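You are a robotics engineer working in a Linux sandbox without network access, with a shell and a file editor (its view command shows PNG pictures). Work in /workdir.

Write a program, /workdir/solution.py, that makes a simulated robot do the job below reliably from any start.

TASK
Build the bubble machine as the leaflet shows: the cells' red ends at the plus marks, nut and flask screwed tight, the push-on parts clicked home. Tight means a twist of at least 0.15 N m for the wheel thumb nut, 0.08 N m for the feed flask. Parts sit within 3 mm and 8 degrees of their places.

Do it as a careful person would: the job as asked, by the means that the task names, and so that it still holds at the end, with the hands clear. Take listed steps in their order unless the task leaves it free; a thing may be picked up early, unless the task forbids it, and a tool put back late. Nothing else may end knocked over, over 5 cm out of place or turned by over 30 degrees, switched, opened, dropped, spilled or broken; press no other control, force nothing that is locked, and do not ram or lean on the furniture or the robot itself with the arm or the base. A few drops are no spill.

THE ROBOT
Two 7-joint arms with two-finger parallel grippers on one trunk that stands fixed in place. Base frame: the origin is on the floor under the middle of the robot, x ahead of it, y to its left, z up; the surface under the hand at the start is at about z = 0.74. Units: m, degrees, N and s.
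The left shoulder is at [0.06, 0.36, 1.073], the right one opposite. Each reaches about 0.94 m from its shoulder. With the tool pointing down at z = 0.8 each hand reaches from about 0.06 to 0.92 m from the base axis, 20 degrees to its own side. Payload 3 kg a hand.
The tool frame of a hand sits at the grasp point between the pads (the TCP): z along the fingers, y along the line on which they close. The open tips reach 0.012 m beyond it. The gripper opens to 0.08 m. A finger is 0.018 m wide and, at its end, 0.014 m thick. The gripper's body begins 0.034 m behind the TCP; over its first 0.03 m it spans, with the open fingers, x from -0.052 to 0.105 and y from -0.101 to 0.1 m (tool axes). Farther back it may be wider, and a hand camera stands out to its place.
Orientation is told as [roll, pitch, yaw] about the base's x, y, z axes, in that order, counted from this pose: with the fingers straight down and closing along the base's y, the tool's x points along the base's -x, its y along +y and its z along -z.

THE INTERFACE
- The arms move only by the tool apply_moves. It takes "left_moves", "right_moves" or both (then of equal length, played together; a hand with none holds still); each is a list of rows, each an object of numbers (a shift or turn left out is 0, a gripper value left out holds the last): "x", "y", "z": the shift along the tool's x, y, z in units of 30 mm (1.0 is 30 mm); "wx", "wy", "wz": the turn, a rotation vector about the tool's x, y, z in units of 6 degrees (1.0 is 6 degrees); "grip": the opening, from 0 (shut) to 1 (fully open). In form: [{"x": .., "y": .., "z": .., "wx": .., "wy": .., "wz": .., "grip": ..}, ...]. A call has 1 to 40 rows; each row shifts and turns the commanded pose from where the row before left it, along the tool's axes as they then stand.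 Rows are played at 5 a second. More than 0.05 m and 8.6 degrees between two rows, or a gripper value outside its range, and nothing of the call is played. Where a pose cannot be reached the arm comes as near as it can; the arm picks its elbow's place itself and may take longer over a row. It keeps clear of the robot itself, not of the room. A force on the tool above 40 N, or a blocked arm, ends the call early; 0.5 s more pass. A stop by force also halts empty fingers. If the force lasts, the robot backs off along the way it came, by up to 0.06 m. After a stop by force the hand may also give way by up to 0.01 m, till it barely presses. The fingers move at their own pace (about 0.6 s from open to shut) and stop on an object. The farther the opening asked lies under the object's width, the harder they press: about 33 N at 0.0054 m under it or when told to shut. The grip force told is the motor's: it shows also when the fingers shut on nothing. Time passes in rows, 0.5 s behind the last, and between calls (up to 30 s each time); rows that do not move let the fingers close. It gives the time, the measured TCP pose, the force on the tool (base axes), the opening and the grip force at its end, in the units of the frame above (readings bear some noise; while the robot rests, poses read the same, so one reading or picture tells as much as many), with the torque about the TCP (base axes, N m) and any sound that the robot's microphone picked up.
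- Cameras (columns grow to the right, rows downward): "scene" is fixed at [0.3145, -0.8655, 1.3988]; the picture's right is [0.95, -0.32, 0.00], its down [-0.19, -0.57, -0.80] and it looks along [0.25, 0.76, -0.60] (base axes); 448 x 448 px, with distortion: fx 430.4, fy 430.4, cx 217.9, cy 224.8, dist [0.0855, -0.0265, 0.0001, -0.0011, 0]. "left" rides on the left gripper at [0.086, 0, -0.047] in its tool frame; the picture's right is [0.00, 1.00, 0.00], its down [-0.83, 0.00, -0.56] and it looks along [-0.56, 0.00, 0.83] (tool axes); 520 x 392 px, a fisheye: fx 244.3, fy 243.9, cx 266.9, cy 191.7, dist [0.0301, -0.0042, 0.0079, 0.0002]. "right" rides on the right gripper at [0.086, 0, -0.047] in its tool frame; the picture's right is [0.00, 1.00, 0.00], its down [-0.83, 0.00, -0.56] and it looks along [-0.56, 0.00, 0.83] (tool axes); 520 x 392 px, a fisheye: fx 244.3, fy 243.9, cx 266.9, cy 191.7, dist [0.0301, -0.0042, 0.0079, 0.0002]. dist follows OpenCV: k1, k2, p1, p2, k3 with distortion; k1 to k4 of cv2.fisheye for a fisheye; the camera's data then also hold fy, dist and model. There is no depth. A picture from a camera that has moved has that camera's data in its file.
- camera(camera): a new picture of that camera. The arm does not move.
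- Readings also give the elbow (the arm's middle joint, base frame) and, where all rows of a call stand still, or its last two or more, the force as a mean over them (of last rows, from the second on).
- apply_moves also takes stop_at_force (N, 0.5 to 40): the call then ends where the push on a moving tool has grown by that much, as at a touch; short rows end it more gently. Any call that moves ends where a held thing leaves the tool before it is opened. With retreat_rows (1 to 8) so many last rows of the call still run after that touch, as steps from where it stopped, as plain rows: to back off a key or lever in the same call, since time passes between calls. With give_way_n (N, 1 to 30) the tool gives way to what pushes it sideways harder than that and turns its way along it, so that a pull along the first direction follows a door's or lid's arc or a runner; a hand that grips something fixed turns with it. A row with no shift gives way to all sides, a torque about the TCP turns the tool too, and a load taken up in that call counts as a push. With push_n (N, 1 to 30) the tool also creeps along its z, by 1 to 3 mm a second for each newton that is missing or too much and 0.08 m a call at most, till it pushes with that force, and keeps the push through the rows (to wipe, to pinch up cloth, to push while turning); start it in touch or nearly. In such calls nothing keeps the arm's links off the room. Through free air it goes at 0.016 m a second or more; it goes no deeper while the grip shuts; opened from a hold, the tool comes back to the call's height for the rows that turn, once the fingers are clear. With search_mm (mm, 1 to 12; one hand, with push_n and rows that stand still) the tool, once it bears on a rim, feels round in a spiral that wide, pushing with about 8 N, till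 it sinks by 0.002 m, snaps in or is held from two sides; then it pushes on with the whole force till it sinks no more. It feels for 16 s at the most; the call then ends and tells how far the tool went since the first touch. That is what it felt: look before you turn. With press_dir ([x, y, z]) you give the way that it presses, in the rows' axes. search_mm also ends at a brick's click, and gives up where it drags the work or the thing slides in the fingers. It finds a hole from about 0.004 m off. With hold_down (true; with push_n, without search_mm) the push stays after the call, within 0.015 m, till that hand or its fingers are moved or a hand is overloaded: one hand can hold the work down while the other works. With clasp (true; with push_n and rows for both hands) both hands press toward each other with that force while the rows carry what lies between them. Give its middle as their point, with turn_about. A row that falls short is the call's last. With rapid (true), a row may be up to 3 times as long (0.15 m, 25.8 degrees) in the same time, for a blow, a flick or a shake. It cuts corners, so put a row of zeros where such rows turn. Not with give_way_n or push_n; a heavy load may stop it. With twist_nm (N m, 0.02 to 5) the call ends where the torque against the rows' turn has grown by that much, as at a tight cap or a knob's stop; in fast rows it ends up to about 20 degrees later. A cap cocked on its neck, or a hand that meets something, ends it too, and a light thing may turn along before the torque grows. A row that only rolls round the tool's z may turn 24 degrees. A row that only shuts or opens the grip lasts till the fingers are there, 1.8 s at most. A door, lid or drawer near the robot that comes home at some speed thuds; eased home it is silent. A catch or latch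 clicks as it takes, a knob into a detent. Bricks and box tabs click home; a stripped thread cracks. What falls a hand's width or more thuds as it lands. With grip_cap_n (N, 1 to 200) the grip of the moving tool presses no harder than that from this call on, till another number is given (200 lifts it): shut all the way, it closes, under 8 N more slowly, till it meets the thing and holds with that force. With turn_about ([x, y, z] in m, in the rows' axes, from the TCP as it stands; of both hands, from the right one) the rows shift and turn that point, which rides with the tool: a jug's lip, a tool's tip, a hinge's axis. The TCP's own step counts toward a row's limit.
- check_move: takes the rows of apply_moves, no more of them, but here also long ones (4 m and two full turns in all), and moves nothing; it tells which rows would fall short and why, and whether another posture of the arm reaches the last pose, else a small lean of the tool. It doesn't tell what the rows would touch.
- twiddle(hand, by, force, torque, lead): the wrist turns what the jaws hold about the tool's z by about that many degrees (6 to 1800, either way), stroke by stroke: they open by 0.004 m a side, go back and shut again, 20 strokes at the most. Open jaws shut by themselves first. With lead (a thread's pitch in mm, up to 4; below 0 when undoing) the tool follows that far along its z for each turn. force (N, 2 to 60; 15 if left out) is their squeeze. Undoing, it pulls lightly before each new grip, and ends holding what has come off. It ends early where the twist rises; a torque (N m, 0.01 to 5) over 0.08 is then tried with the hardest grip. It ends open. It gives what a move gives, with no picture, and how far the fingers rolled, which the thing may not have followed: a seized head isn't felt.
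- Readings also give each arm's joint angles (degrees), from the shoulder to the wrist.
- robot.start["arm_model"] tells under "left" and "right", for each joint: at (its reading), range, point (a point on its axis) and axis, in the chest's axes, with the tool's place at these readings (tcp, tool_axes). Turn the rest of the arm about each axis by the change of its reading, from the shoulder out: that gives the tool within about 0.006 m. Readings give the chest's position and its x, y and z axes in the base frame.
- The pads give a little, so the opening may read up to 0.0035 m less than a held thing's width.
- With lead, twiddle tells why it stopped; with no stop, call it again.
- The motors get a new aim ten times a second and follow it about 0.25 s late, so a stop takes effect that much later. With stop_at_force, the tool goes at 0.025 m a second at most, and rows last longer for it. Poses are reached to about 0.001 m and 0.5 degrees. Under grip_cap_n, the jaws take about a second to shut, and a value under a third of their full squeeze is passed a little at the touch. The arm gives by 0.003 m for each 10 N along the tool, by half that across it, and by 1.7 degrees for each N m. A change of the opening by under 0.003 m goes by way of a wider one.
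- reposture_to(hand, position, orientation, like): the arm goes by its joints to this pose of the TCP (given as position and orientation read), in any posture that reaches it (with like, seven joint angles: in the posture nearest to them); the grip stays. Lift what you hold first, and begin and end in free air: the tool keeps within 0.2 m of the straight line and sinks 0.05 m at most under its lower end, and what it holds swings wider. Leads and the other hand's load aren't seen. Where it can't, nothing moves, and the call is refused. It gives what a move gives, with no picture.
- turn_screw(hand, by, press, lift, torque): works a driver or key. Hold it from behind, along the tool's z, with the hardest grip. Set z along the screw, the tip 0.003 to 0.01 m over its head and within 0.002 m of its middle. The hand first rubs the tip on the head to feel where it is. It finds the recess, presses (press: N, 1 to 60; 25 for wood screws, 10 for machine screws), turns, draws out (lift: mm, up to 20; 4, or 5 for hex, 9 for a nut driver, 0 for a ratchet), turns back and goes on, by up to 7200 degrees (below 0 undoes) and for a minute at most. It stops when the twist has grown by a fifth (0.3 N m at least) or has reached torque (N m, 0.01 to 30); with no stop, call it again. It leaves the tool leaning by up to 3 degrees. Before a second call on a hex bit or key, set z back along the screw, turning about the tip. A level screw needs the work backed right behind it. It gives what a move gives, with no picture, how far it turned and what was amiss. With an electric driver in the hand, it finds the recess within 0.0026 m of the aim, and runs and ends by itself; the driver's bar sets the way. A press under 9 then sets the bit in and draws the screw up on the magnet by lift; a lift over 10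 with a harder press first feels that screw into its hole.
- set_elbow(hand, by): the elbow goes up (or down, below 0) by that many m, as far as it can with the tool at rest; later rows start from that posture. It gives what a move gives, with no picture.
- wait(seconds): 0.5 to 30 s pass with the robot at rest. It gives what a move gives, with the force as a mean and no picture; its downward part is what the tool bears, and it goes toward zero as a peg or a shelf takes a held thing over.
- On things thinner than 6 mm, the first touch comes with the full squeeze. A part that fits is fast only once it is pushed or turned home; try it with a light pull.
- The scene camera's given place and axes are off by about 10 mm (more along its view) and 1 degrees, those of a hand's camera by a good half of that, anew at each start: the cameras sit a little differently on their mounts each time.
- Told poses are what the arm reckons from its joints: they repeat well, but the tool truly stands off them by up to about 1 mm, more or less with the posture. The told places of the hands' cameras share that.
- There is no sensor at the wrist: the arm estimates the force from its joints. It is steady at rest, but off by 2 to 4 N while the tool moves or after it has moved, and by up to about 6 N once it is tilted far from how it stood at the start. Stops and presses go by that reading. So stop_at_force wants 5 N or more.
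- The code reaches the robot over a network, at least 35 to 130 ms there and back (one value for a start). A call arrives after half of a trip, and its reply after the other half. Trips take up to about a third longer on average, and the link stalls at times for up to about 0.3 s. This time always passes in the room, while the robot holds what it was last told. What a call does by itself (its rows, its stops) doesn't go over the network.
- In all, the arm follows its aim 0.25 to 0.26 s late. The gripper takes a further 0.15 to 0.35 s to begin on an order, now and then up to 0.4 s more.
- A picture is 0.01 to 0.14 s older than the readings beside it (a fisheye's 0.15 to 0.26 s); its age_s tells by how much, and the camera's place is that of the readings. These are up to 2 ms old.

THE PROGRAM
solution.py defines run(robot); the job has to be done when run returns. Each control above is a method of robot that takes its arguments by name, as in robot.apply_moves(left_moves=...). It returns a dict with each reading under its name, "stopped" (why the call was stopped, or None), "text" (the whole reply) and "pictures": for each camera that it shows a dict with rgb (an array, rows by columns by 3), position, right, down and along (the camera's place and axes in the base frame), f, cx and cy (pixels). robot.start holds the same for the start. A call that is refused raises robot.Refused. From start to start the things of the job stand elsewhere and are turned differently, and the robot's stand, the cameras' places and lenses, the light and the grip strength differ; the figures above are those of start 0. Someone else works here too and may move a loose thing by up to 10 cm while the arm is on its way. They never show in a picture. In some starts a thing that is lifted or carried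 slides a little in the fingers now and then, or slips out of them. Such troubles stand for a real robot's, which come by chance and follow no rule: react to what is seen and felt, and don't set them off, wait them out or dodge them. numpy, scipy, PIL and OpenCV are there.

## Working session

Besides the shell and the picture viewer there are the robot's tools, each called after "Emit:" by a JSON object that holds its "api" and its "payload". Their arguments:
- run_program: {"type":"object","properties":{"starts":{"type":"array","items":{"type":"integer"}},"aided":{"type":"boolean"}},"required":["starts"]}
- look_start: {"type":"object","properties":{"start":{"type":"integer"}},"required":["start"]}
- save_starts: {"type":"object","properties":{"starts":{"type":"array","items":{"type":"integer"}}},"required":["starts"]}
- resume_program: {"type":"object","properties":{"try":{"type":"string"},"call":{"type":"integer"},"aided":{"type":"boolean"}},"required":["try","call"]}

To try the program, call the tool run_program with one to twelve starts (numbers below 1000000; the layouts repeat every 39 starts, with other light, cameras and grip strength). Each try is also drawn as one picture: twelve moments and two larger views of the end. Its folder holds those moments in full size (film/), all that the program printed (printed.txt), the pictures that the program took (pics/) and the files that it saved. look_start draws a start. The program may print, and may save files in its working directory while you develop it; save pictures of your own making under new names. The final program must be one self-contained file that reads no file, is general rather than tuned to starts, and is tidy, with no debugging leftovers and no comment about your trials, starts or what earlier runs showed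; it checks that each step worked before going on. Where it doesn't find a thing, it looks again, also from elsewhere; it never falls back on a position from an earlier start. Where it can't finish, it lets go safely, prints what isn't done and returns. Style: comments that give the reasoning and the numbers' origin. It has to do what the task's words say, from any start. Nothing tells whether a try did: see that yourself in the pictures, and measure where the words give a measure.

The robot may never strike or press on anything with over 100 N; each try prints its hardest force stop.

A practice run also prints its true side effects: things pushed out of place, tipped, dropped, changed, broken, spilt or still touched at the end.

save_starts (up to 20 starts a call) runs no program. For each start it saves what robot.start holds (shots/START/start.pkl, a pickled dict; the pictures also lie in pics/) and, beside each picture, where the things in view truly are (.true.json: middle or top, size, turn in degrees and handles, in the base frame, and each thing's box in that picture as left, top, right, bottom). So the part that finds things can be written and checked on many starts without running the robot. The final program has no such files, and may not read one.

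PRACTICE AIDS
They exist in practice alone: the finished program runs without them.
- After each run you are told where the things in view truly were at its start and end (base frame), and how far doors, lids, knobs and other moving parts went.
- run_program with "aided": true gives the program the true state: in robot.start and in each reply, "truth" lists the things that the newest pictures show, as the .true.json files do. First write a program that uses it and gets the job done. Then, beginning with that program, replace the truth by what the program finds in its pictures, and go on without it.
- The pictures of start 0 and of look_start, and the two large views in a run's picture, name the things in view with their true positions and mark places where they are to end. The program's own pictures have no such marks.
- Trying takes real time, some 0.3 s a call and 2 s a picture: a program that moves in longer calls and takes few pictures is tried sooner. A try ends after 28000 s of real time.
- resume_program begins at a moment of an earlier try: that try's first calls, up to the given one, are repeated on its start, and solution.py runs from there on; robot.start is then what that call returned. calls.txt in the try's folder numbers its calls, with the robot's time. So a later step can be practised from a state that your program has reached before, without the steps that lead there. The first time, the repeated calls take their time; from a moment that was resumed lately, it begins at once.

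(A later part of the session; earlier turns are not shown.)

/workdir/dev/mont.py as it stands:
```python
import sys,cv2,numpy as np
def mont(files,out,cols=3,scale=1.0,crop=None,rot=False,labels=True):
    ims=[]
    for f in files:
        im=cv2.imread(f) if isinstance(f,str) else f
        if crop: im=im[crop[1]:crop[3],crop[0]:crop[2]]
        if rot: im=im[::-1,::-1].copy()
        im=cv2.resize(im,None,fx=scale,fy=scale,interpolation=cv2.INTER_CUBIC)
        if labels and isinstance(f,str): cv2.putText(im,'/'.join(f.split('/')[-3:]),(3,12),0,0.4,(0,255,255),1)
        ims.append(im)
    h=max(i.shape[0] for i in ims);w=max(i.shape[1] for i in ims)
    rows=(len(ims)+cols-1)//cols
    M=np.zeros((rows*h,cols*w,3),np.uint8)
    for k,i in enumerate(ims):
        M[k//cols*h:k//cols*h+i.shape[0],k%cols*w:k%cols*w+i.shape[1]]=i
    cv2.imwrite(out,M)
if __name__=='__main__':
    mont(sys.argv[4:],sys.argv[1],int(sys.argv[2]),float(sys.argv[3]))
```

View /workdir/v/a.png

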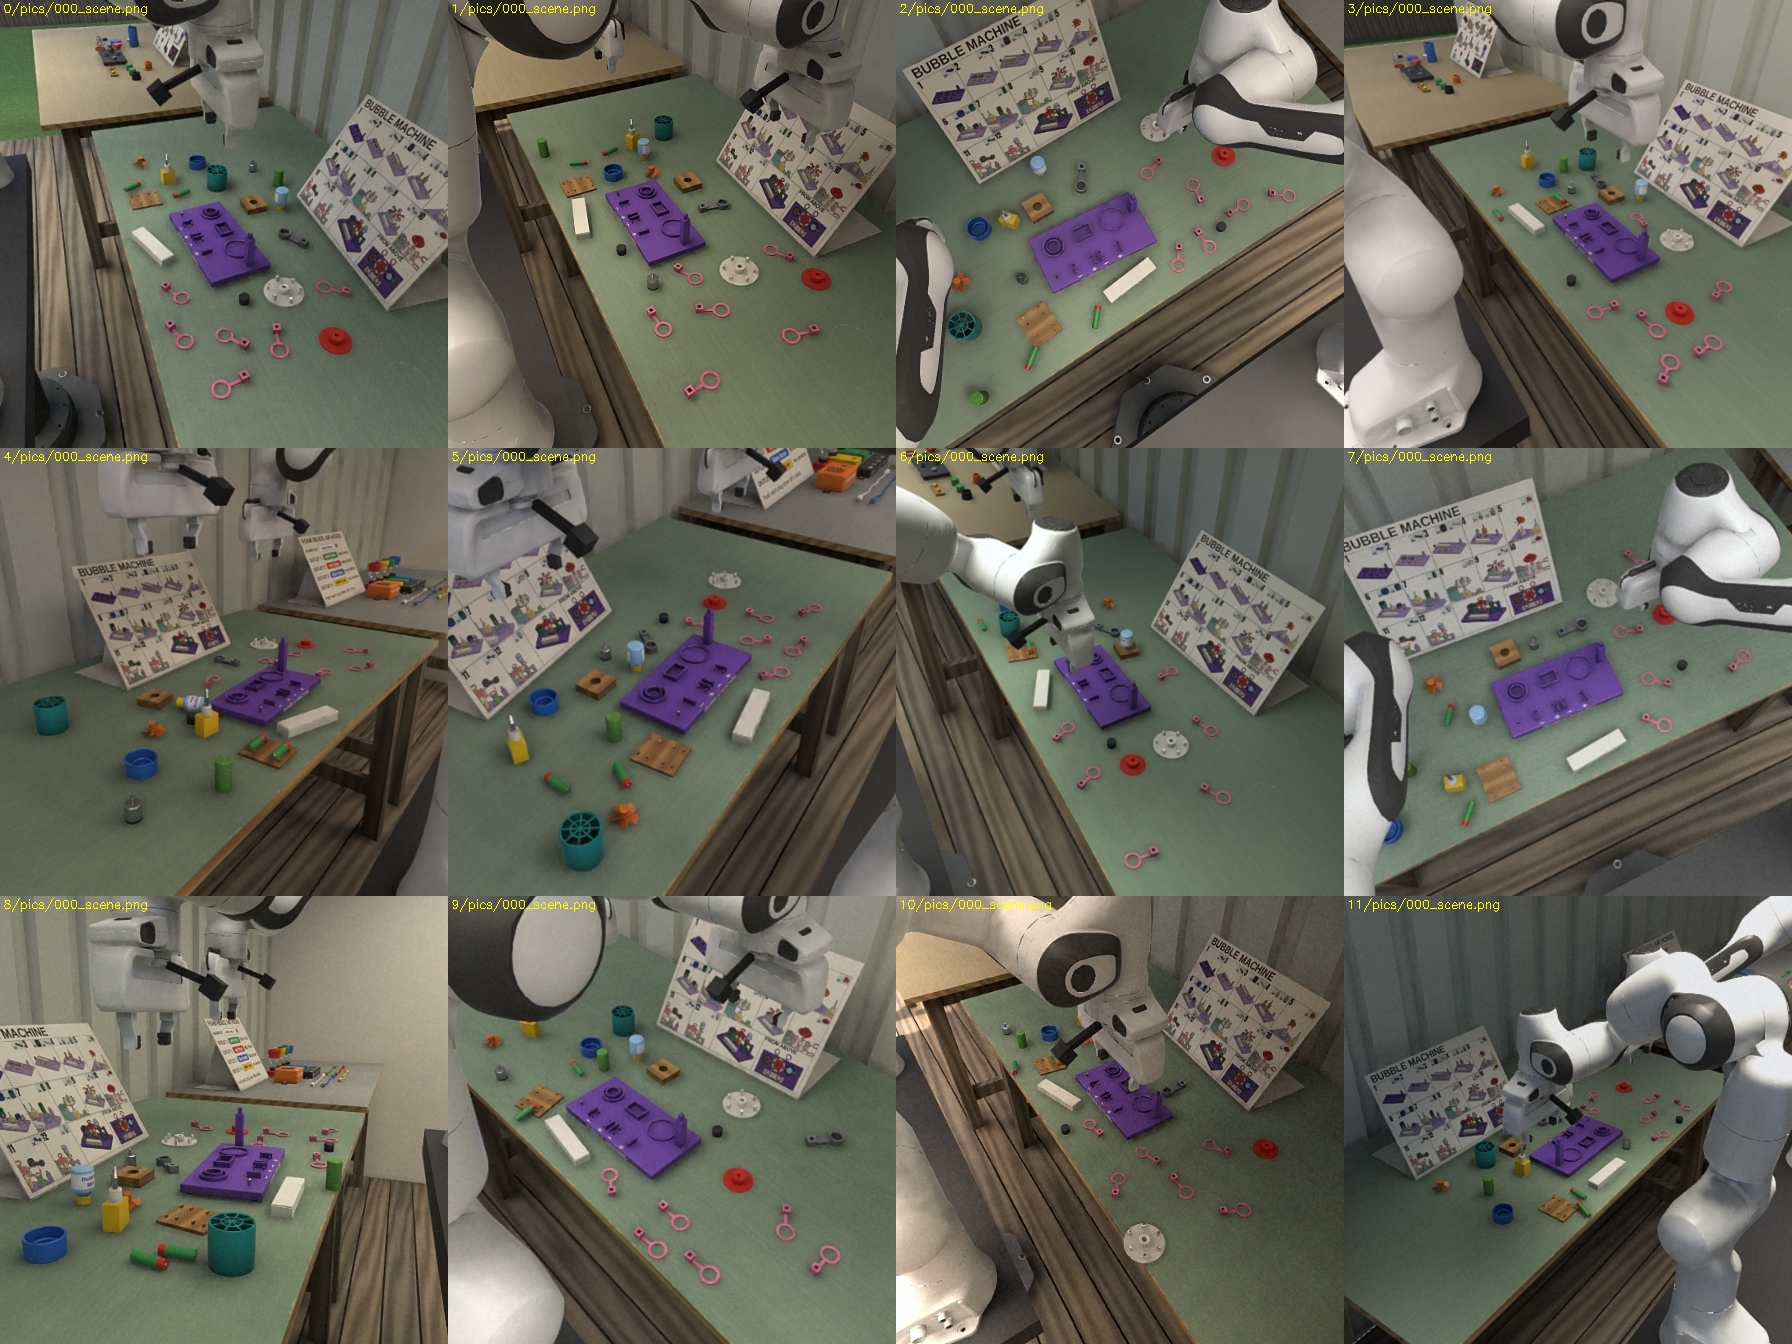

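View /workdir/v/b.png

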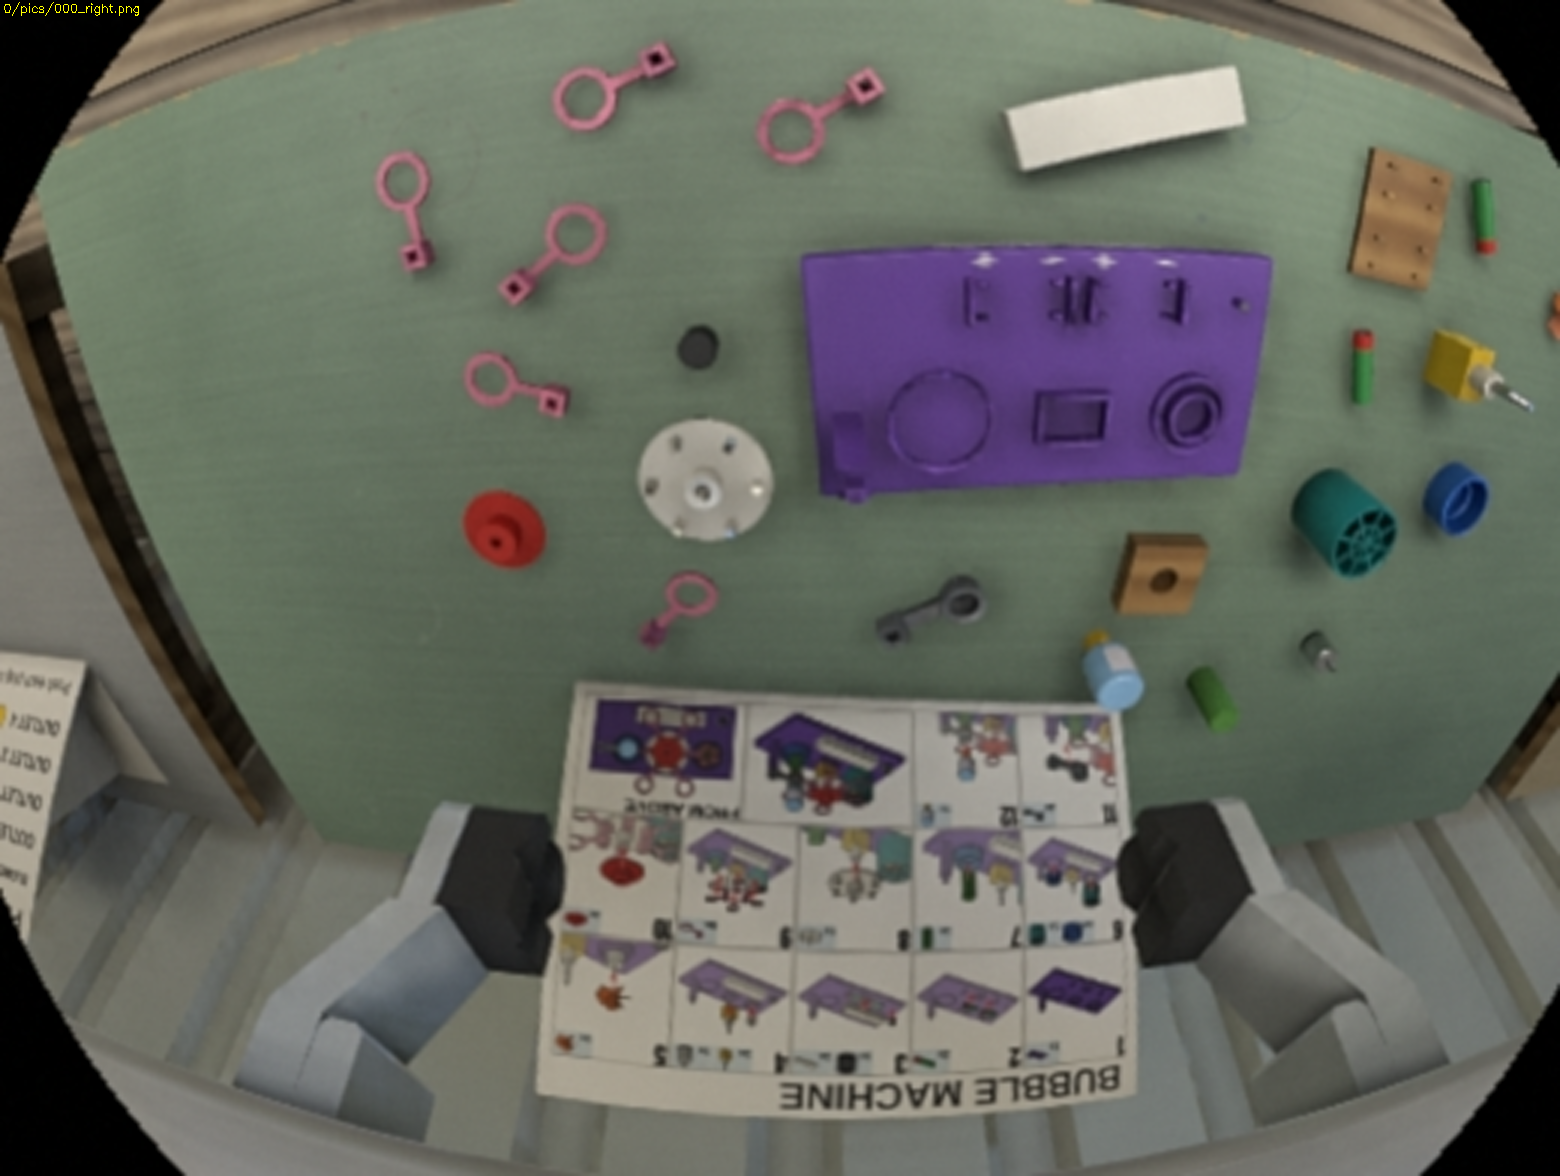

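```bash
cd /workdir; cat > dev/cam.py <<'E'
import numpy as np,cv2,json,pickle
class Cam:
    def __init__(s,d):
        s.p=np.array(d['position'],float);s.R=np.array([d['right'],d['down'],d['along']],float).T
        u,_,vt=np.linalg.svd(s.R);s.R=u@vt
        s.K=np.array([[d['f'],0,d['cx']],[0,d.get('fy',d['f']),d['cy']],[0,0,1.]]);s.D=np.array(d['dist'],float);s.fish=d['model']=='fisheye'
        s.rgb=d.get('rgb')
    def proj(s,P):
        P=np.asarray(P,float);sh=P.shape[:-1];q=(P.reshape(-1,3)-s.p)@s.R
        if s.fish:
            r=np.hypot(q[:,0],q[:,1])+1e-12;t=np.arctan2(r,q[:,2]);t2=t*t;k=s.D
            td=t*(1+t2*(k[0]+t2*(k[1]+t2*(k[2]+t2*k[3]))))
            uv=np.stack([s.K[0,0]*td*q[:,0]/r+s.K[0,2],s.K[1,1]*td*q[:,1]/r+s.K[1,2]],1)
        else:
            uv=cv2.projectPoints(q,np.zeros(3),np.zeros(3),s.K,s.D)[0][:,0]
        return uv.reshape(sh+(2,))
    def ray(s,uv):
        uv=np.asarray(uv,float);sh=uv.shape[:-1];uv=uv.reshape(-1,2)
        if s.fish:
            x=(uv[:,0]-s.K[0,2])/s.K[0,0];y=(uv[:,1]-s.K[1,2])/s.K[1,1];td=np.hypot(x,y)+1e-12;t=td.copy();k=s.D
            for _ in range(12):
                t2=t*t;t=td/(1+t2*(k[0]+t2*(k[1]+t2*(k[2]+t2*k[3]))))
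            d=np.stack([np.sin(t)*x/td,np.sin(t)*y/td,np.cos(t)],1)
        else:
            n=cv2.undistortPoints(uv[:,None],s.K,s.D)[:,0];d=np.c_[n,np.ones(len(n))];d/=np.linalg.norm(d,axis=1)[:,None]
        return (d@s.R.T).reshape(sh+(3,))
    def onz(s,uv,z):
        d=s.ray(uv);return s.p+d*((z-s.p[2])/d[...,2:3])
def load(png):
    d=json.load(open(png[:-4]+'.json'));d['rgb']=cv2.imread(png)[:,:,::-1].copy();return Cam(d)
def tri(obs):
    A=np.zeros((3,3));b=np.zeros(3)
    for c,uv in obs:
        d=c.ray(uv);M=np.eye(3)-np.outer(d,d);A+=M;b+=M@c.p
    return np.linalg.solve(A,b)
def truth(s):
    T={}
    for c in ['scene','left','right']:
        for t in json.load(open(f'/workdir/shots/{s}/pics/000_{c}.true.json'))['things']:
            T[(t['name'],tuple(t['centre']))]=t
    return list(T.values())
def ortho(c,x0,x1,y0,y1,z,res):
    # picture with base x up and base y to the left
    xs=np.arange(x1,x0,-res);ys=np.arange(y1,y0,-res)
    X,Y=np.meshgrid(xs,ys,indexing='ij');uv=c.proj(np.stack([X,Y,np.full_like(X,z)],-1)).astype(np.float32)
    return cv2.remap(c.rgb,uv[...,0],uv[...,1],cv2.INTER_CUBIC)
E
cd dev; python3 - <<'E'
from cam import *
s=load('../shots/0/pics/000_scene.png');r=load('../shots/0/pics/000_right.png');l=load('../shots/0/pics/000_left.png')
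print(r.onz([577/3,685/3],.74),r.onz([1122/3,708/3],.74))
print(tri([(r,[1137/3,1098/3]),(s,[368,95])]))
print(tri([(r,[577/3,685/3]),(s,[388,308])]))
for px in [(1163,578),(1110,690),(1340,500),(1400,215),(930,610),(505,525)]: print(r.onz(np.array(px)/3,.75))
E
cd ..; python3 dev/mont.py v/a.png 4 1 $(for i in 12 13 14 15 16 17 18 19 20 21 22 23; do echo shots/$i/pics/000_scene.png; done); python3 dev/mont.py v/b.png 4 1 $(for i in 24 25 26 27 28 29 30 31 32 33 34 35 36 37 38; do echo shots/$i/pics/000_scene.png; done)
```

```text
[ 0.82557555 -0.41995404  0.74      ] [0.85597122 0.01439075 0.74      ]
[ 0.97997674 -0.01183152  1.01942229]
[ 0.81661986 -0.41479368  0.75297186]
[0.71971008 0.00464154 0.75      ]
[ 0.82523095 -0.00875421  0.75      ]
[0.65217128 0.13836161 0.75      ]
[0.44961885 0.11968153 0.75      ]
[ 0.74548654 -0.16140974  0.75      ]
[ 0.67731135 -0.4396576   0.75      ]
```

View /workdir/v/a.png

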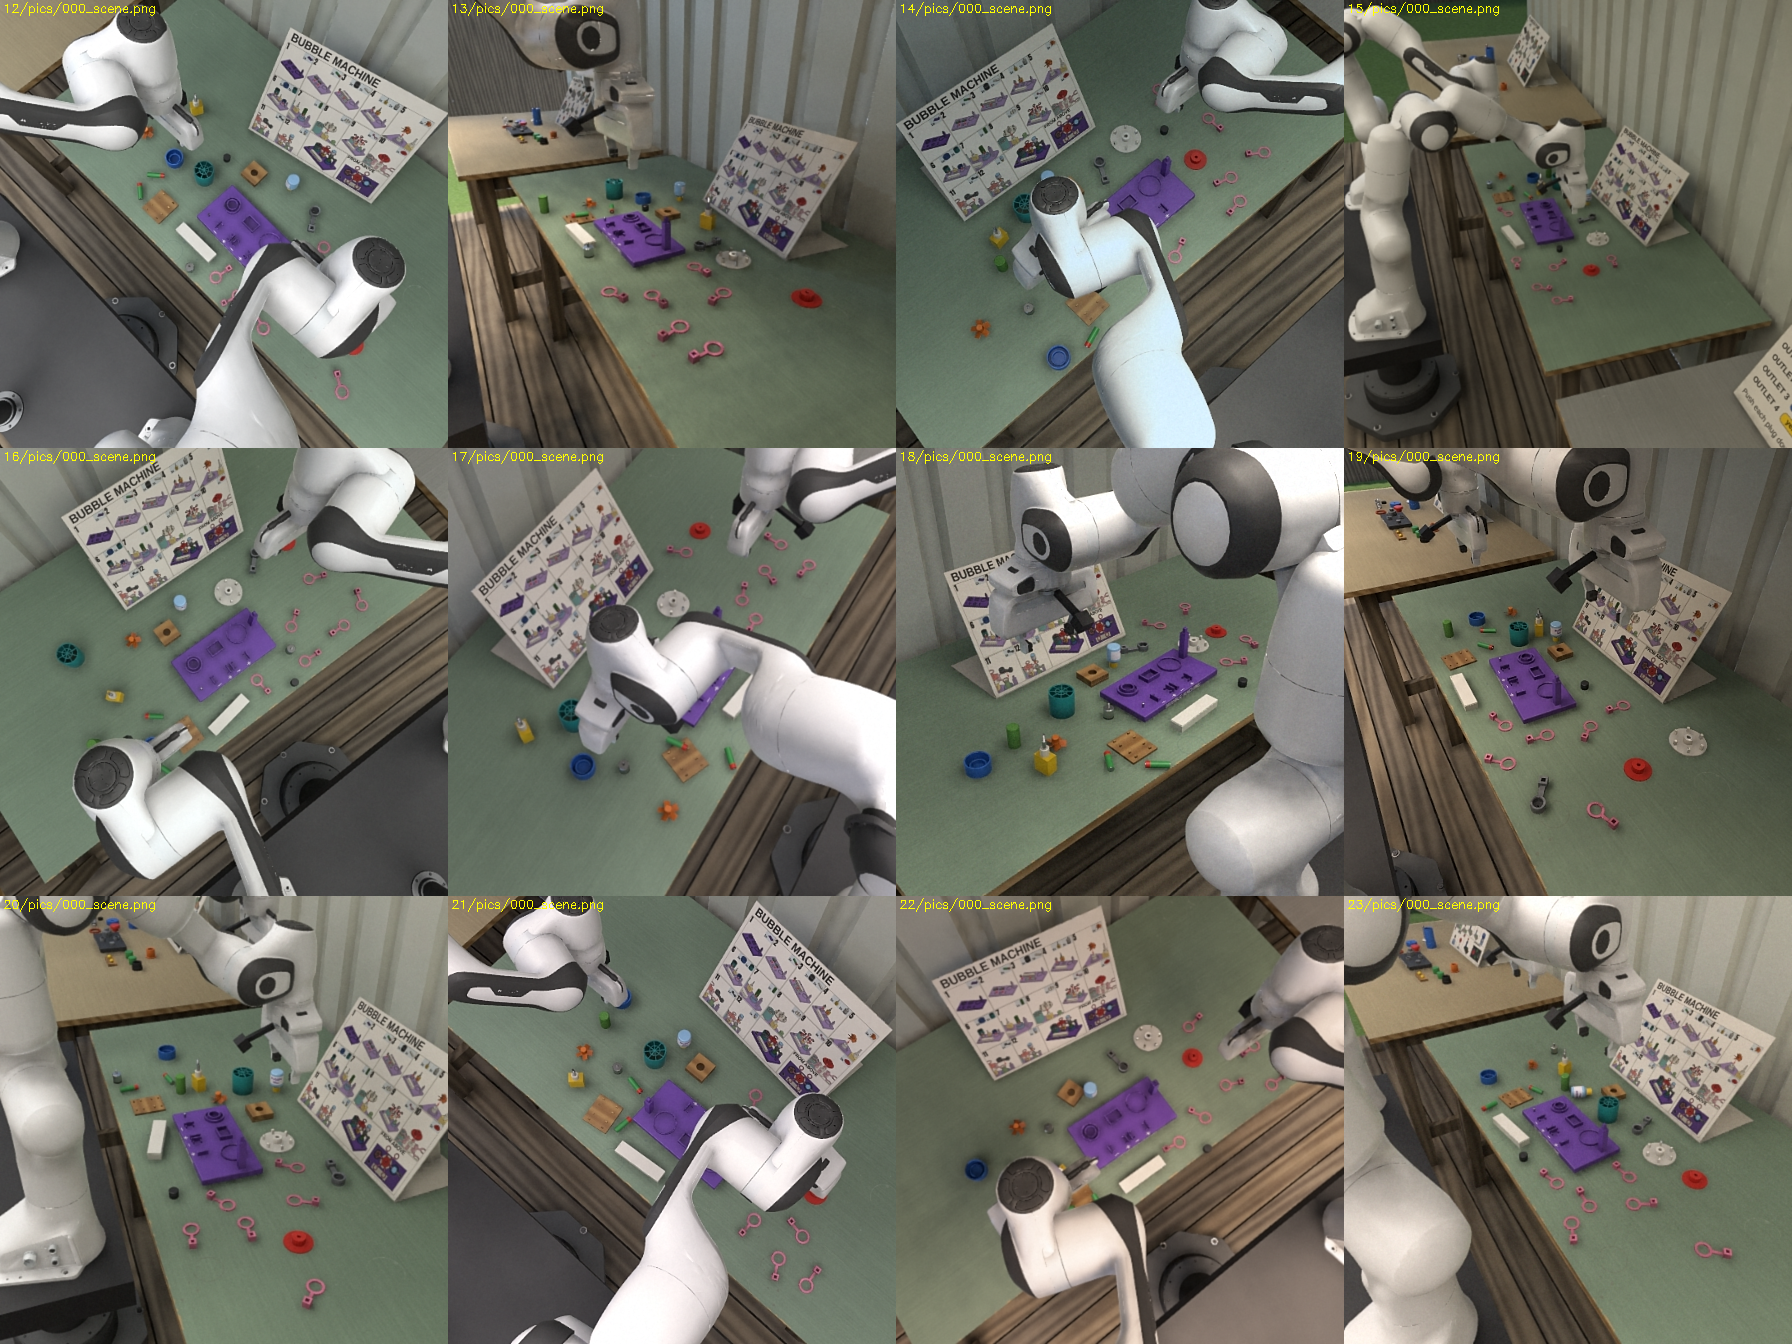

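View /workdir/v/b.png

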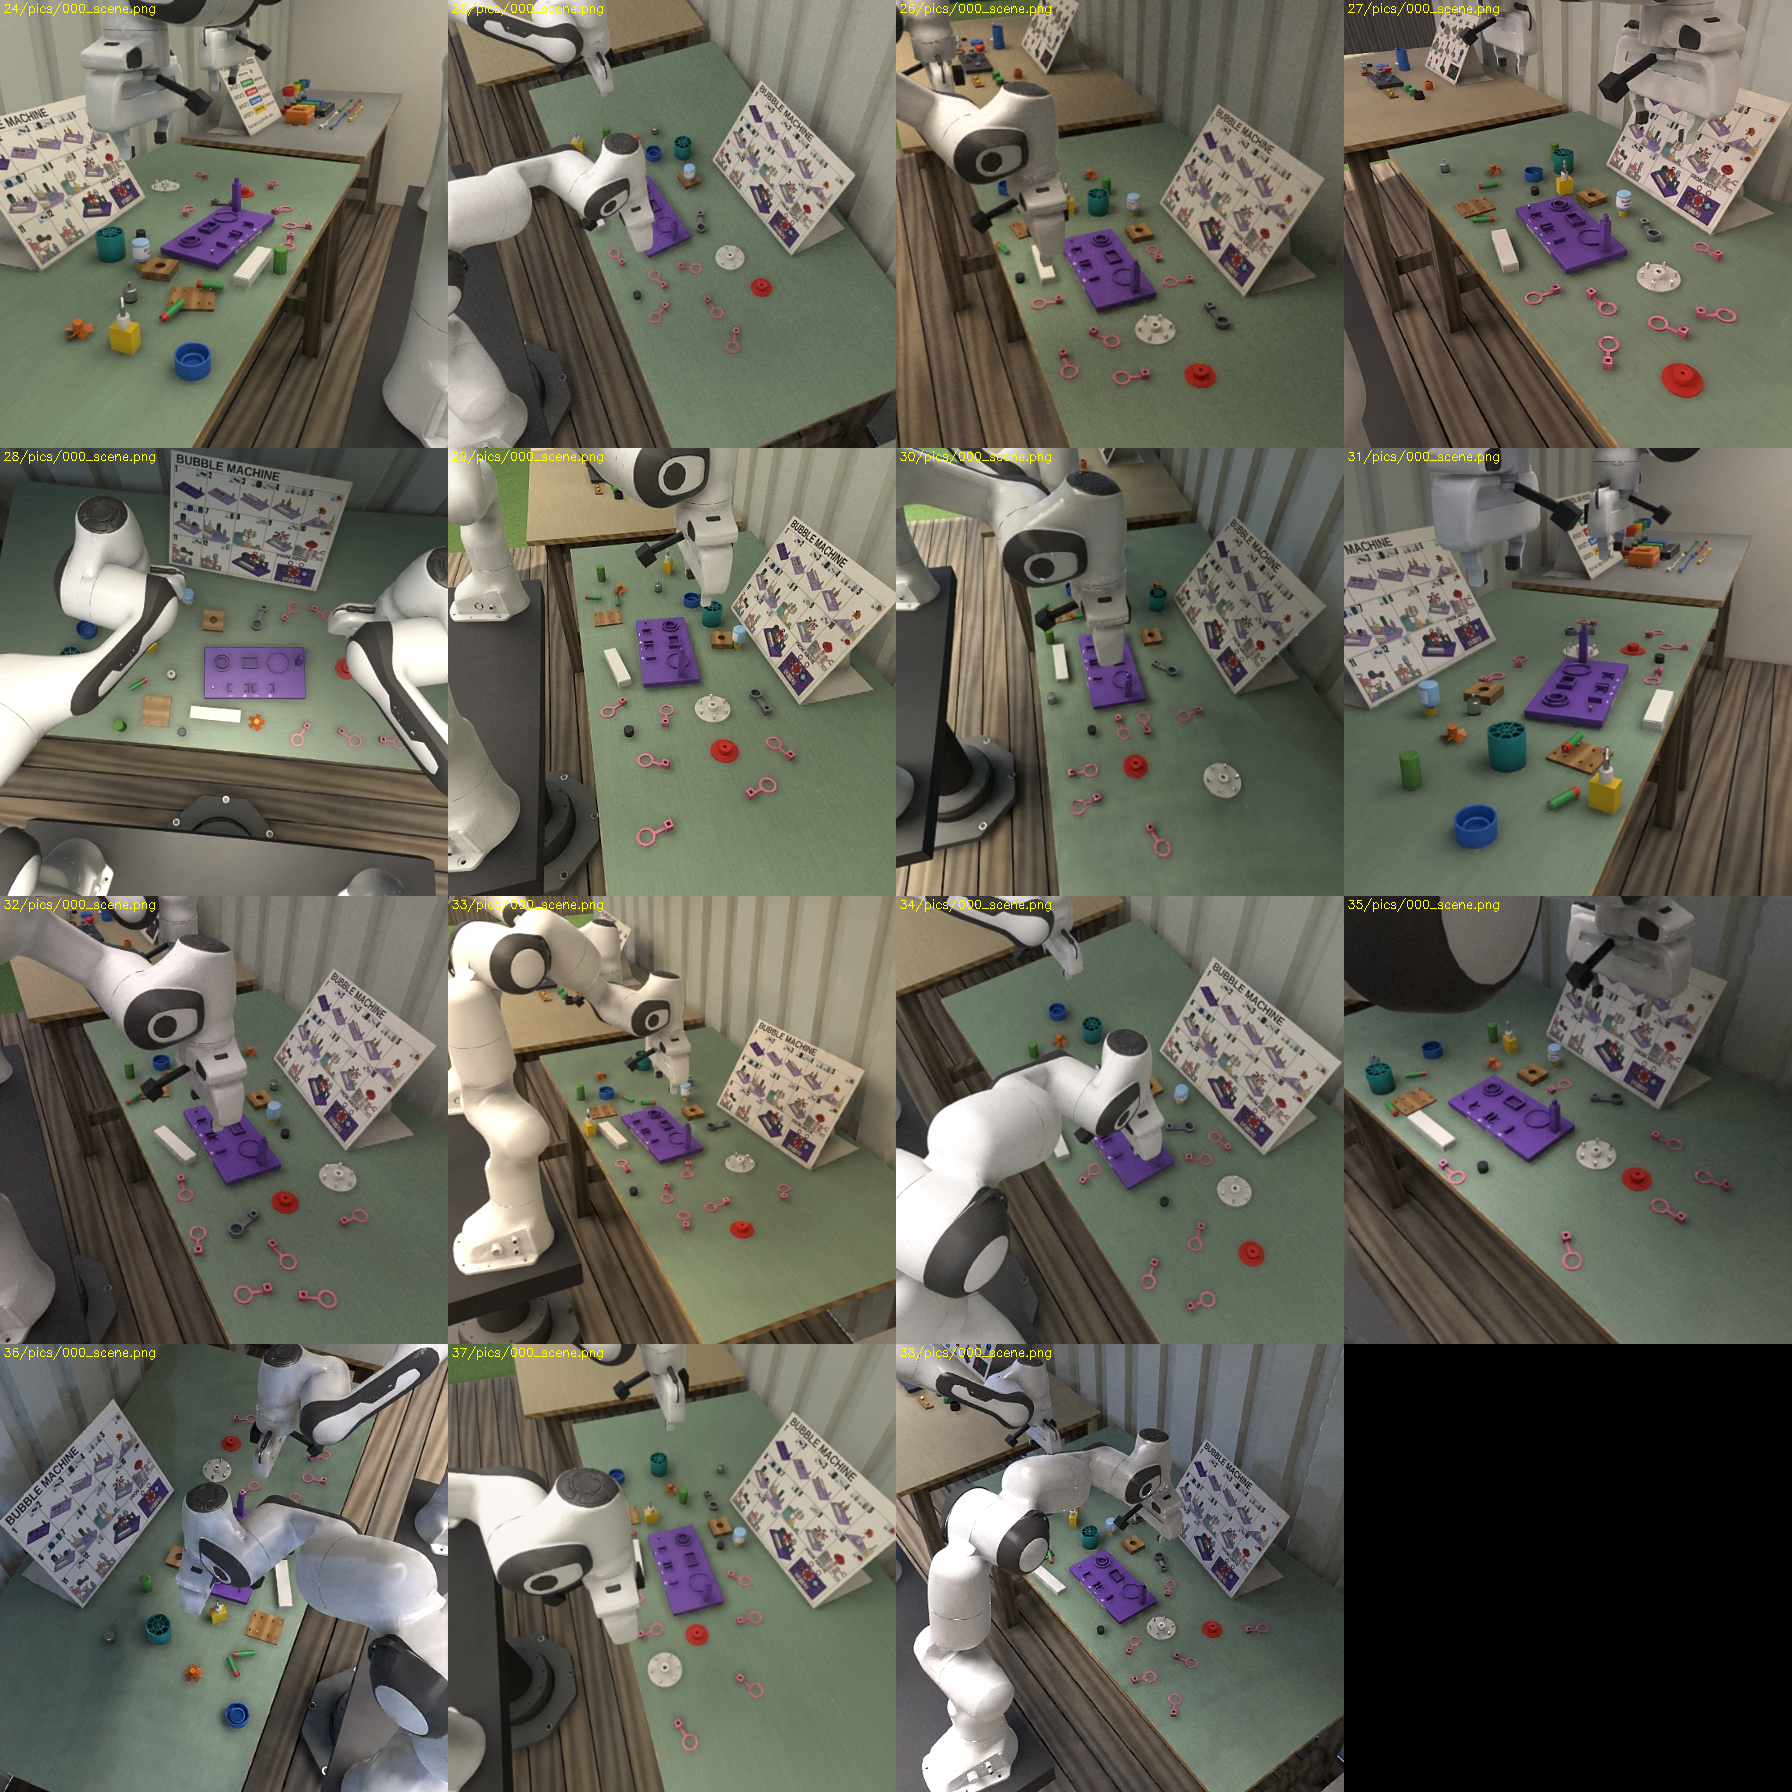

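```bash
cd /workdir; cat > dev/xlib.py <<'E'
import numpy as np,time
from scipy.spatial.transform import Rotation as Rot
R0=np.diag([-1.,1,-1])
def rpy(r,p,y): return Rot.from_euler('xyz',[r,p,y],degrees=True).as_matrix()@R0
CAMP=np.array([0.086,0,-0.047])
class X:
    def __init__(s,robot): s.r=robot;s.last=robot.start
    def pose(s,h): return np.array(s.last[h+'_position'],float),rpy(*s.last[h+'_orientation'])
    def rows(s,h,p,R,step=0.04,ang=8,grip=None,frm=None):
        p0,Ra=frm or s.pose(h);rv=Rot.from_matrix(Ra.T@R).as_rotvec()
        n=int(max(1,np.ceil(np.linalg.norm(np.array(p)-p0)/step),np.ceil(np.degrees(np.linalg.norm(rv))/ang)))
        rows=[]
        for i in range(n):
            Ri=Ra@Rot.from_rotvec(rv*i/n).as_matrix();d=Ri.T@(np.array(p)-p0)/n/0.03;w=np.degrees(rv)/n/6
            row=dict(zip(['x','y','z','wx','wy','wz'],map(float,[*d,*w])))
            if grip is not None: row['grip']=grip
            rows.append(row)
        return rows
    def go(s,h,p,R=None,step=0.04,ang=8,grip=None,**kw):
        if R is None: R=s.pose(h)[1]
        rows=s.rows(h,p,R,step,ang,grip)
        for i in range(0,len(rows),40):
            s.last=s.r.apply_moves(**{h+'_moves':rows[i:i+40]},**kw)
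            if s.last['stopped']: break
        s.rep(h,p)
        return s.last
    def rep(s,h,p=None):
        l=s.last
        print(f"t={l['clock']:.1f}",h,l[h+'_position'],l[h+'_orientation'],'err',None if p is None else np.round((np.array(l[h+'_position'])-p)*1e3,1),'F',l[h+'_force'],'w',l[h+'_gripper_width'],l[h+'_grasp_force'],l['stopped'],list(l.get('pictures',{})))
    def look(s,h,cp,R):
        s.go(h,np.array(cp)-R@CAMP,R)
        return s.r.camera(camera=h)
E
cat > solution.py <<'E'
import sys
E
cat dev/xlib.py > solution.py; cat >> solution.py <<'E'
def run(robot):
    x=X(robot)
    print([a for a in dir(robot) if not a.startswith('_')])
    BL=np.array([0.856,0.014,0.745]);BR=np.array([0.826,-0.42,0.745]);TL=np.array([0.98,-0.012,1.019])
    u=BR-BL;v=TL-BL;v-=u*(u@v)/(u@u);n=np.cross(u,v);n/=np.linalg.norm(n);print(n)
    R=rpy(0,-32,-4)
    x.go('right',[0.65,-0.2,1.05],R)
    print(x.last['text']);print({k:v for k,v in x.last.items() if k not in('pictures','text')})
    for b,As in ((0.75,(0.12,0.37,0.63,0.88)),(0.48,(0.88,0.63,0.37,0.12))):
        for a in As:
            t=time.time();r=x.look('right',BL+a*u+b*v+0.135*n,R);print(time.time()-t)
    print(r['text'])
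    R=rpy(0,-12,-4);d=R@np.array([-0.56,0,0.83])
    for a in (0.15,0.4,0.65,0.88):
        x.look('right',BL+a*u+0.17*v-0.15*d+np.array([0,0,0.02]),R)
    x.go('right',[0.65,-0.2,1.05],rpy(0,0,0))
E
```

```text
(no output)
```

Emit:
{"api": "run_program", "payload": {"starts": [0]}}

```text
start 0: the program ran to its end; ended at 24 s after 26 calls; force stops 0; side effects: none; picture: runs/003_start0/film.png
truly, at the start (base frame, m): machine base middle [0.575, -0.117, 0.792], turned -85.0 degrees; battery cell middle [0.436, 0.187, 0.747], turned 26.0 degrees; battery cell middle [0.553, 0.108, 0.747], turned -161.0 degrees; wheel gearbox middle [0.537, 0.185, 0.785], turned -177.0 degrees; drip dish middle [0.642, 0.246, 0.753], turned -91.0 degrees; foam wick middle [0.821, 0.065, 0.766], turned -65.0 degrees; bubble wand middle [0.422, -0.35, 0.747], turned -68.0 degrees; bubble wand middle [0.475, -0.473, 0.747], turned -172.0 degrees; bubble wand middle [0.749, -0.34, 0.747], turned 137.0 degrees; bubble wand middle [0.443, -0.246, 0.747], turned -57.0 degrees; bubble wand middle [0.587, -0.423, 0.747], turned -108.0 degrees; bubble wand middle [0.51, -0.389, 0.747], turned 126.0 degrees; wheel hub middle [0.652, -0.313, 0.749], turned -92.0 degrees; battery cover middle [0.43, -0.089, 0.75], turned 109.0 degrees; speed knob middle [0.566, -0.311, 0.749], turned -50.0 degrees; fan motor middle [0.788, 0.166, 0.759], turned -120.0 degrees
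truly, at the end (base frame, m): machine base middle [0.575, -0.117, 0.792], turned -85.0 degrees; battery cell middle [0.436, 0.187, 0.747], turned 26.0 degrees; battery cell middle [0.553, 0.108, 0.747], turned -161.0 degrees; wheel gearbox middle [0.537, 0.185, 0.785], turned -177.0 degrees; drip dish middle [0.642, 0.246, 0.753], turned -91.0 degrees; foam wick middle [0.821, 0.065, 0.766], turned -65.0 degrees; bubble wand middle [0.422, -0.35, 0.747], turned -68.0 degrees; bubble wand middle [0.475, -0.473, 0.747], turned -172.0 degrees; bubble wand middle [0.749, -0.34, 0.747], turned 137.0 degrees; bubble wand middle [0.443, -0.246, 0.747], turned -57.0 degrees; bubble wand middle [0.587, -0.423, 0.747], turned -108.0 degrees; bubble wand middle [0.51, -0.389, 0.747], turned 126.0 degrees; wheel hub middle [0.652, -0.313, 0.749], turned -92.0 degrees; battery cover middle [0.43, -0.089, 0.75], turned 109.0 degrees; speed knob middle [0.566, -0.311, 0.749], turned -50.0 degrees; fan motor middle [0.788, 0.166, 0.759], turned -120.0 degrees
8, 0.2346, 1.0783], 'left_orientation': [0.0, -0.1, -0.1], 'left_force': [-0.1, 0.8, 0.0], 'left_ft_torque': [-0.13, 0.06, 0.08], 'left_gripper_width': 0.0799, 'left_grasp_force': 0.1, 'left_joint angles': [7.0, 8.1, 5.5, 107.2, -0.9, 64.7, 12.7], 'left_elbow': [0.184, 0.3371, 1.3741], 'right_position': [0.6505, -0.1998, 1.0497], 'right_orientation': [-0.4, -31.9, -4.0], 'right_force': [1.6, -1.2, -1.7], 'right_ft_torque': [-0.04, 0.02, -0.02], 'right_gripper_width': 0.0799, 'right_grasp_force': 0.1, 'right_joint angles': [4.8, 2.4, 10.0, 129.0, -30.7, 20.9, 44.9], 'right_elbow': [0.153, -0.338, 1.3851], "right joints allow a turn about the tool's z of": [70.0, -250.0], 'chest position': [0.0001, -0.0, 1.0731], 'chest axes': [[1.0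, 0.0001, -0.0002], [-0.0001, 1.0, 0.0], [0.0002, 0.0, 1.0]]}
t=4.4 right [0.8981, -0.0547, 1.0162] [0.4, -32.0, -4.0] err [-23.4 -11.8   3.8] F [1.3, -1.6, 0.2] w 0.0799 0.1 None []
3.752326726913452
t=5.8 right [0.9136, -0.1507, 1.0129] [0.3, -32.2, -4.0] err [-0.4  0.7  0.5] F [1.1, -1.2, 0.5] w 0.0799 0.0 None []
2.3584365844726562
t=7.1 right [0.9058, -0.2637, 1.0128] [-0.3, -32.0, -3.7] err [-0.4  0.6  0.4] F [1.7, -0.7, -0.4] w 0.0799 0.0 None []
2.116429567337036
t=8.4 right [0.8986, -0.3734, 1.0127] [0.0, -32.1, -4.0] err [-0.1 -0.6  0.3] F [0.3, -1.1, -0.1] w 0.0799 0.0 None []
1.980414867401123
t=9.9 right [0.8641, -0.371, 0.938] [0.0, -31.6, -4.3] err [-0.7 -0.6 -0.5] F [0.3, -2.5, -0.3] w 0.0799 0.1 None []
2.1898350715637207
t=11.3 right [0.8732, -0.2602, 0.9385] [0.1, -32.0, -4.2] err [0.9 1.7 0. ] F [1.2, -1.5, 0.2] w 0.0799 0.1 None []
2.5376956462860107
t=13.5 right [0.8798, -0.1521, 0.9381] [0.0, -32.3, -3.8] err [-0.3 -3.  -0.4] F [0.2, -2.3, -0.3] w 0.0799 0.0 None []
2.6906208992004395
t=14.8 right [0.8879, -0.0414, 0.9382] [-0.2, -31.8, -4.2] err [ 0.3 -0.8 -0.3] F [0.2, -2.8, -0.1] w 0.0799 0.0 None []
2.166867733001709
taken
t=16.1 right [0.8721, -0.0461, 0.9119] [0.1, -21.6, -3.9] err [13.4  5.5 24.1] F [0.3, -2.5, -0.2] w 0.0799 0.0 None []
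t=17.6 right [0.85, -0.1598, 0.8883] [0.1, -12.1, -4.0] err [-1.2  0.3  0.5] F [0.4, -0.2, 0.4] w 0.0799 0.1 None []
t=19.7 right [0.8451, -0.2665, 0.8882] [0.0, -12.0, -4.0] err [1.4 2.1 0.4] F [-0.1, -1.4, -0.3] w 0.0799 0.0 None []
t=21.2 right [0.8362, -0.3686, 0.8888] [0.0, -12.0, -4.1] err [-0.6 -0.2  1. ] F [1.0, -1.6, -0.8] w 0.0799 0.0 None []
t=24.2 right [0.6504, -0.2004, 1.0497] [0.1, 0.2, 0.0] err [ 0.4 -0.4 -0.3] F [0.4, -1.6, -2.2] w 0.0799 0.1 None []
```

```bash
cd /workdir; ls runs/003_start0 runs/003_start0/pics; head -40 runs/003_start0/printed.txt | cut -c1-400; cat runs/003_start0/calls.txt | head -8; cd dev; python3 - <<'E'
from cam import *
import glob
fs=sorted(glob.glob('../runs/003_start0/pics/*right.png'))[1:]
from mont import mont
mont([cv2.imread(f)[::-1,::-1][60:340,90:420] for f in fs[:4]],'../v/a.png',2,2.8)
mont([cv2.imread(f)[::-1,::-1][60:340,90:420] for f in fs[4:8][::-1]],'../v/b.png',2,2.8)
mont([cv2.imread(f)[::-1,::-1][60:340,90:420] for f in fs[8:]],'../v/c.png',2,2.8)
print(fs)
E
```

```text
runs/003_start0:
calls.txt
film
film.png
pics
printed.txt
solution.py

runs/003_start0/pics:
000_left.json
000_left.png
000_right.json
000_right.png
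000_scene.json
000_scene.png
003_right.json
003_right.png
006_right.json
006_right.png
008_right.json
008_right.png
010_right.json
010_right.png
012_right.json
012_right.png
015_right.json
015_right.png
017_right.json
017_right.png
019_right.json
019_right.png
021_right.json
021_right.png
024_right.json
024_right.png
026_right.json
026_right.png
028_right.json
028_right.png
['Refused', 'start']
[-0.90700799  0.0626964   0.41642006]
t=1.7 right [0.6505, -0.1998, 1.0497] [-0.4, -31.9, -4.0] err [ 0.5  0.2 -0.3] F [1.6, -1.2, -1.7] w 0.0799 0.1 None []
clock: 1.7
left_position: [0.6438, 0.2346, 1.0783]
left_orientation: [0.0, -0.1, -0.1]
left_force: [-0.1, 0.8, 0.0]
left_ft_torque: [-0.13, 0.06, 0.08]
left_gripper_width: 0.0799
left_grasp_force: 0.1
left_joint angles: [7.0, 8.1, 5.5, 107.2, -0.9, 64.7, 12.7]
left_elbow: [0.184, 0.3371, 1.3741]
right_position: [0.6505, -0.1998, 1.0497]
right_orientation: [-0.4, -31.9, -4.0]
right_force: [1.6, -1.2, -1.7]
right_ft_torque: [-0.04, 0.02, -0.02]
right_gripper_width: 0.0799
right_grasp_force: 0.1
right_joint angles: [4.8, 2.4, 10.0, 129.0, -30.7, 20.9, 44.9]
right_elbow: [0.153, -0.338, 1.3851]
right joints allow a turn about the tool's z of: [70.0, -250.0]
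chest position: [0.0001, -0.0, 1.0731]
chest axes: [[1.0, 0.0001, -0.0002], [-0.0001, 1.0, 0.0], [0.0002, 0.0, 1.0]]
{'stopped': None, 'clock': 1.7, 'left_position': [0.6438, 0.2346, 1.0783], 'left_orientation': [0.0, -0.1, -0.1], 'left_force': [-0.1, 0.8, 0.0], 'left_ft_torque': [-0.13, 0.06, 0.08], 'left_gripper_width': 0.0799, 'left_grasp_force': 0.1, 'left_joint angles': [7.0, 8.1, 5.5, 107.2, -0.9, 64.7, 12.7], 'left_elbow': [0.184, 0.3371, 1.3741], 'right_position': [0.6505, -0.1998, 1.0497], 'right_orient
t=4.4 right [0.8981, -0.0547, 1.0162] [0.4, -32.0, -4.0] err [-23.4 -11.8   3.8] F [1.3, -1.6, 0.2] w 0.0799 0.1 None []
3.752326726913452
t=5.8 right [0.9136, -0.1507, 1.0129] [0.3, -32.2, -4.0] err [-0.4  0.7  0.5] F [1.1, -1.2, 0.5] w 0.0799 0.0 None []
2.3584365844726562
t=7.1 right [0.9058, -0.2637, 1.0128] [-0.3, -32.0, -3.7] err [-0.4  0.6  0.4] F [1.7, -0.7, -0.4] w 0.0799 0.0 None []
2.116429567337036
t=8.4 right [0.8986, -0.3734, 1.0127] [0.0, -32.1, -4.0] err [-0.1 -0.6  0.3] F [0.3, -1.1, -0.1] w 0.0799 0.0 None []
1.980414867401123
t=9.9 right [0.8641, -0.371, 0.938] [0.0, -31.6, -4.3] err [-0.7 -0.6 -0.5] F [0.3, -2.5, -0.3] w 0.0799 0.1 None []
2.1898350715637207
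t=11.3 right [0.8732, -0.2602, 0.9385] [0.1, -32.0, -4.2] err [0.9 1.7 0. ] F [1.2, -1.5, 0.2] w 0.0799 0.1 None []
2.5376956462860107
t=13.5 right [0.8798, -0.1521, 0.9381] [0.0, -32.3, -3.8] err [-0.3 -3.  -0.4] F [0.2, -2.3, -0.3] w 0.0799 0.0 None []
2.6906208992004395
t=14.8 right [0.8879, -0.0414, 0.9382] [-0.2, -31.8, -4.2] err [ 0.3 -0.8 -0.3] F [0.2, -2.8, -0.1] w 0.0799 0.0 None []
2.166867733001709
1 1.7 s apply_moves
2 4.4 s apply_moves
3 4.5 s camera
4 5.8 s apply_moves
5 5.9 s camera
6 7.1 s apply_moves
7 7.2 s camera
8 8.4 s apply_moves
['../runs/003_start0/pics/003_right.png', '../runs/003_start0/pics/006_right.png', '../runs/003_start0/pics/008_right.png', '../runs/003_start0/pics/010_right.png', '../runs/003_start0/pics/012_right.png', '../runs/003_start0/pics/015_right.png', '../runs/003_start0/pics/017_right.png', '../runs/003_start0/pics/019_right.png', '../runs/003_start0/pics/021_right.png', '../runs/003_start0/pics/024_right.png', '../runs/003_start0/pics/026_right.png', '../runs/003_start0/pics/028_right.png']
```

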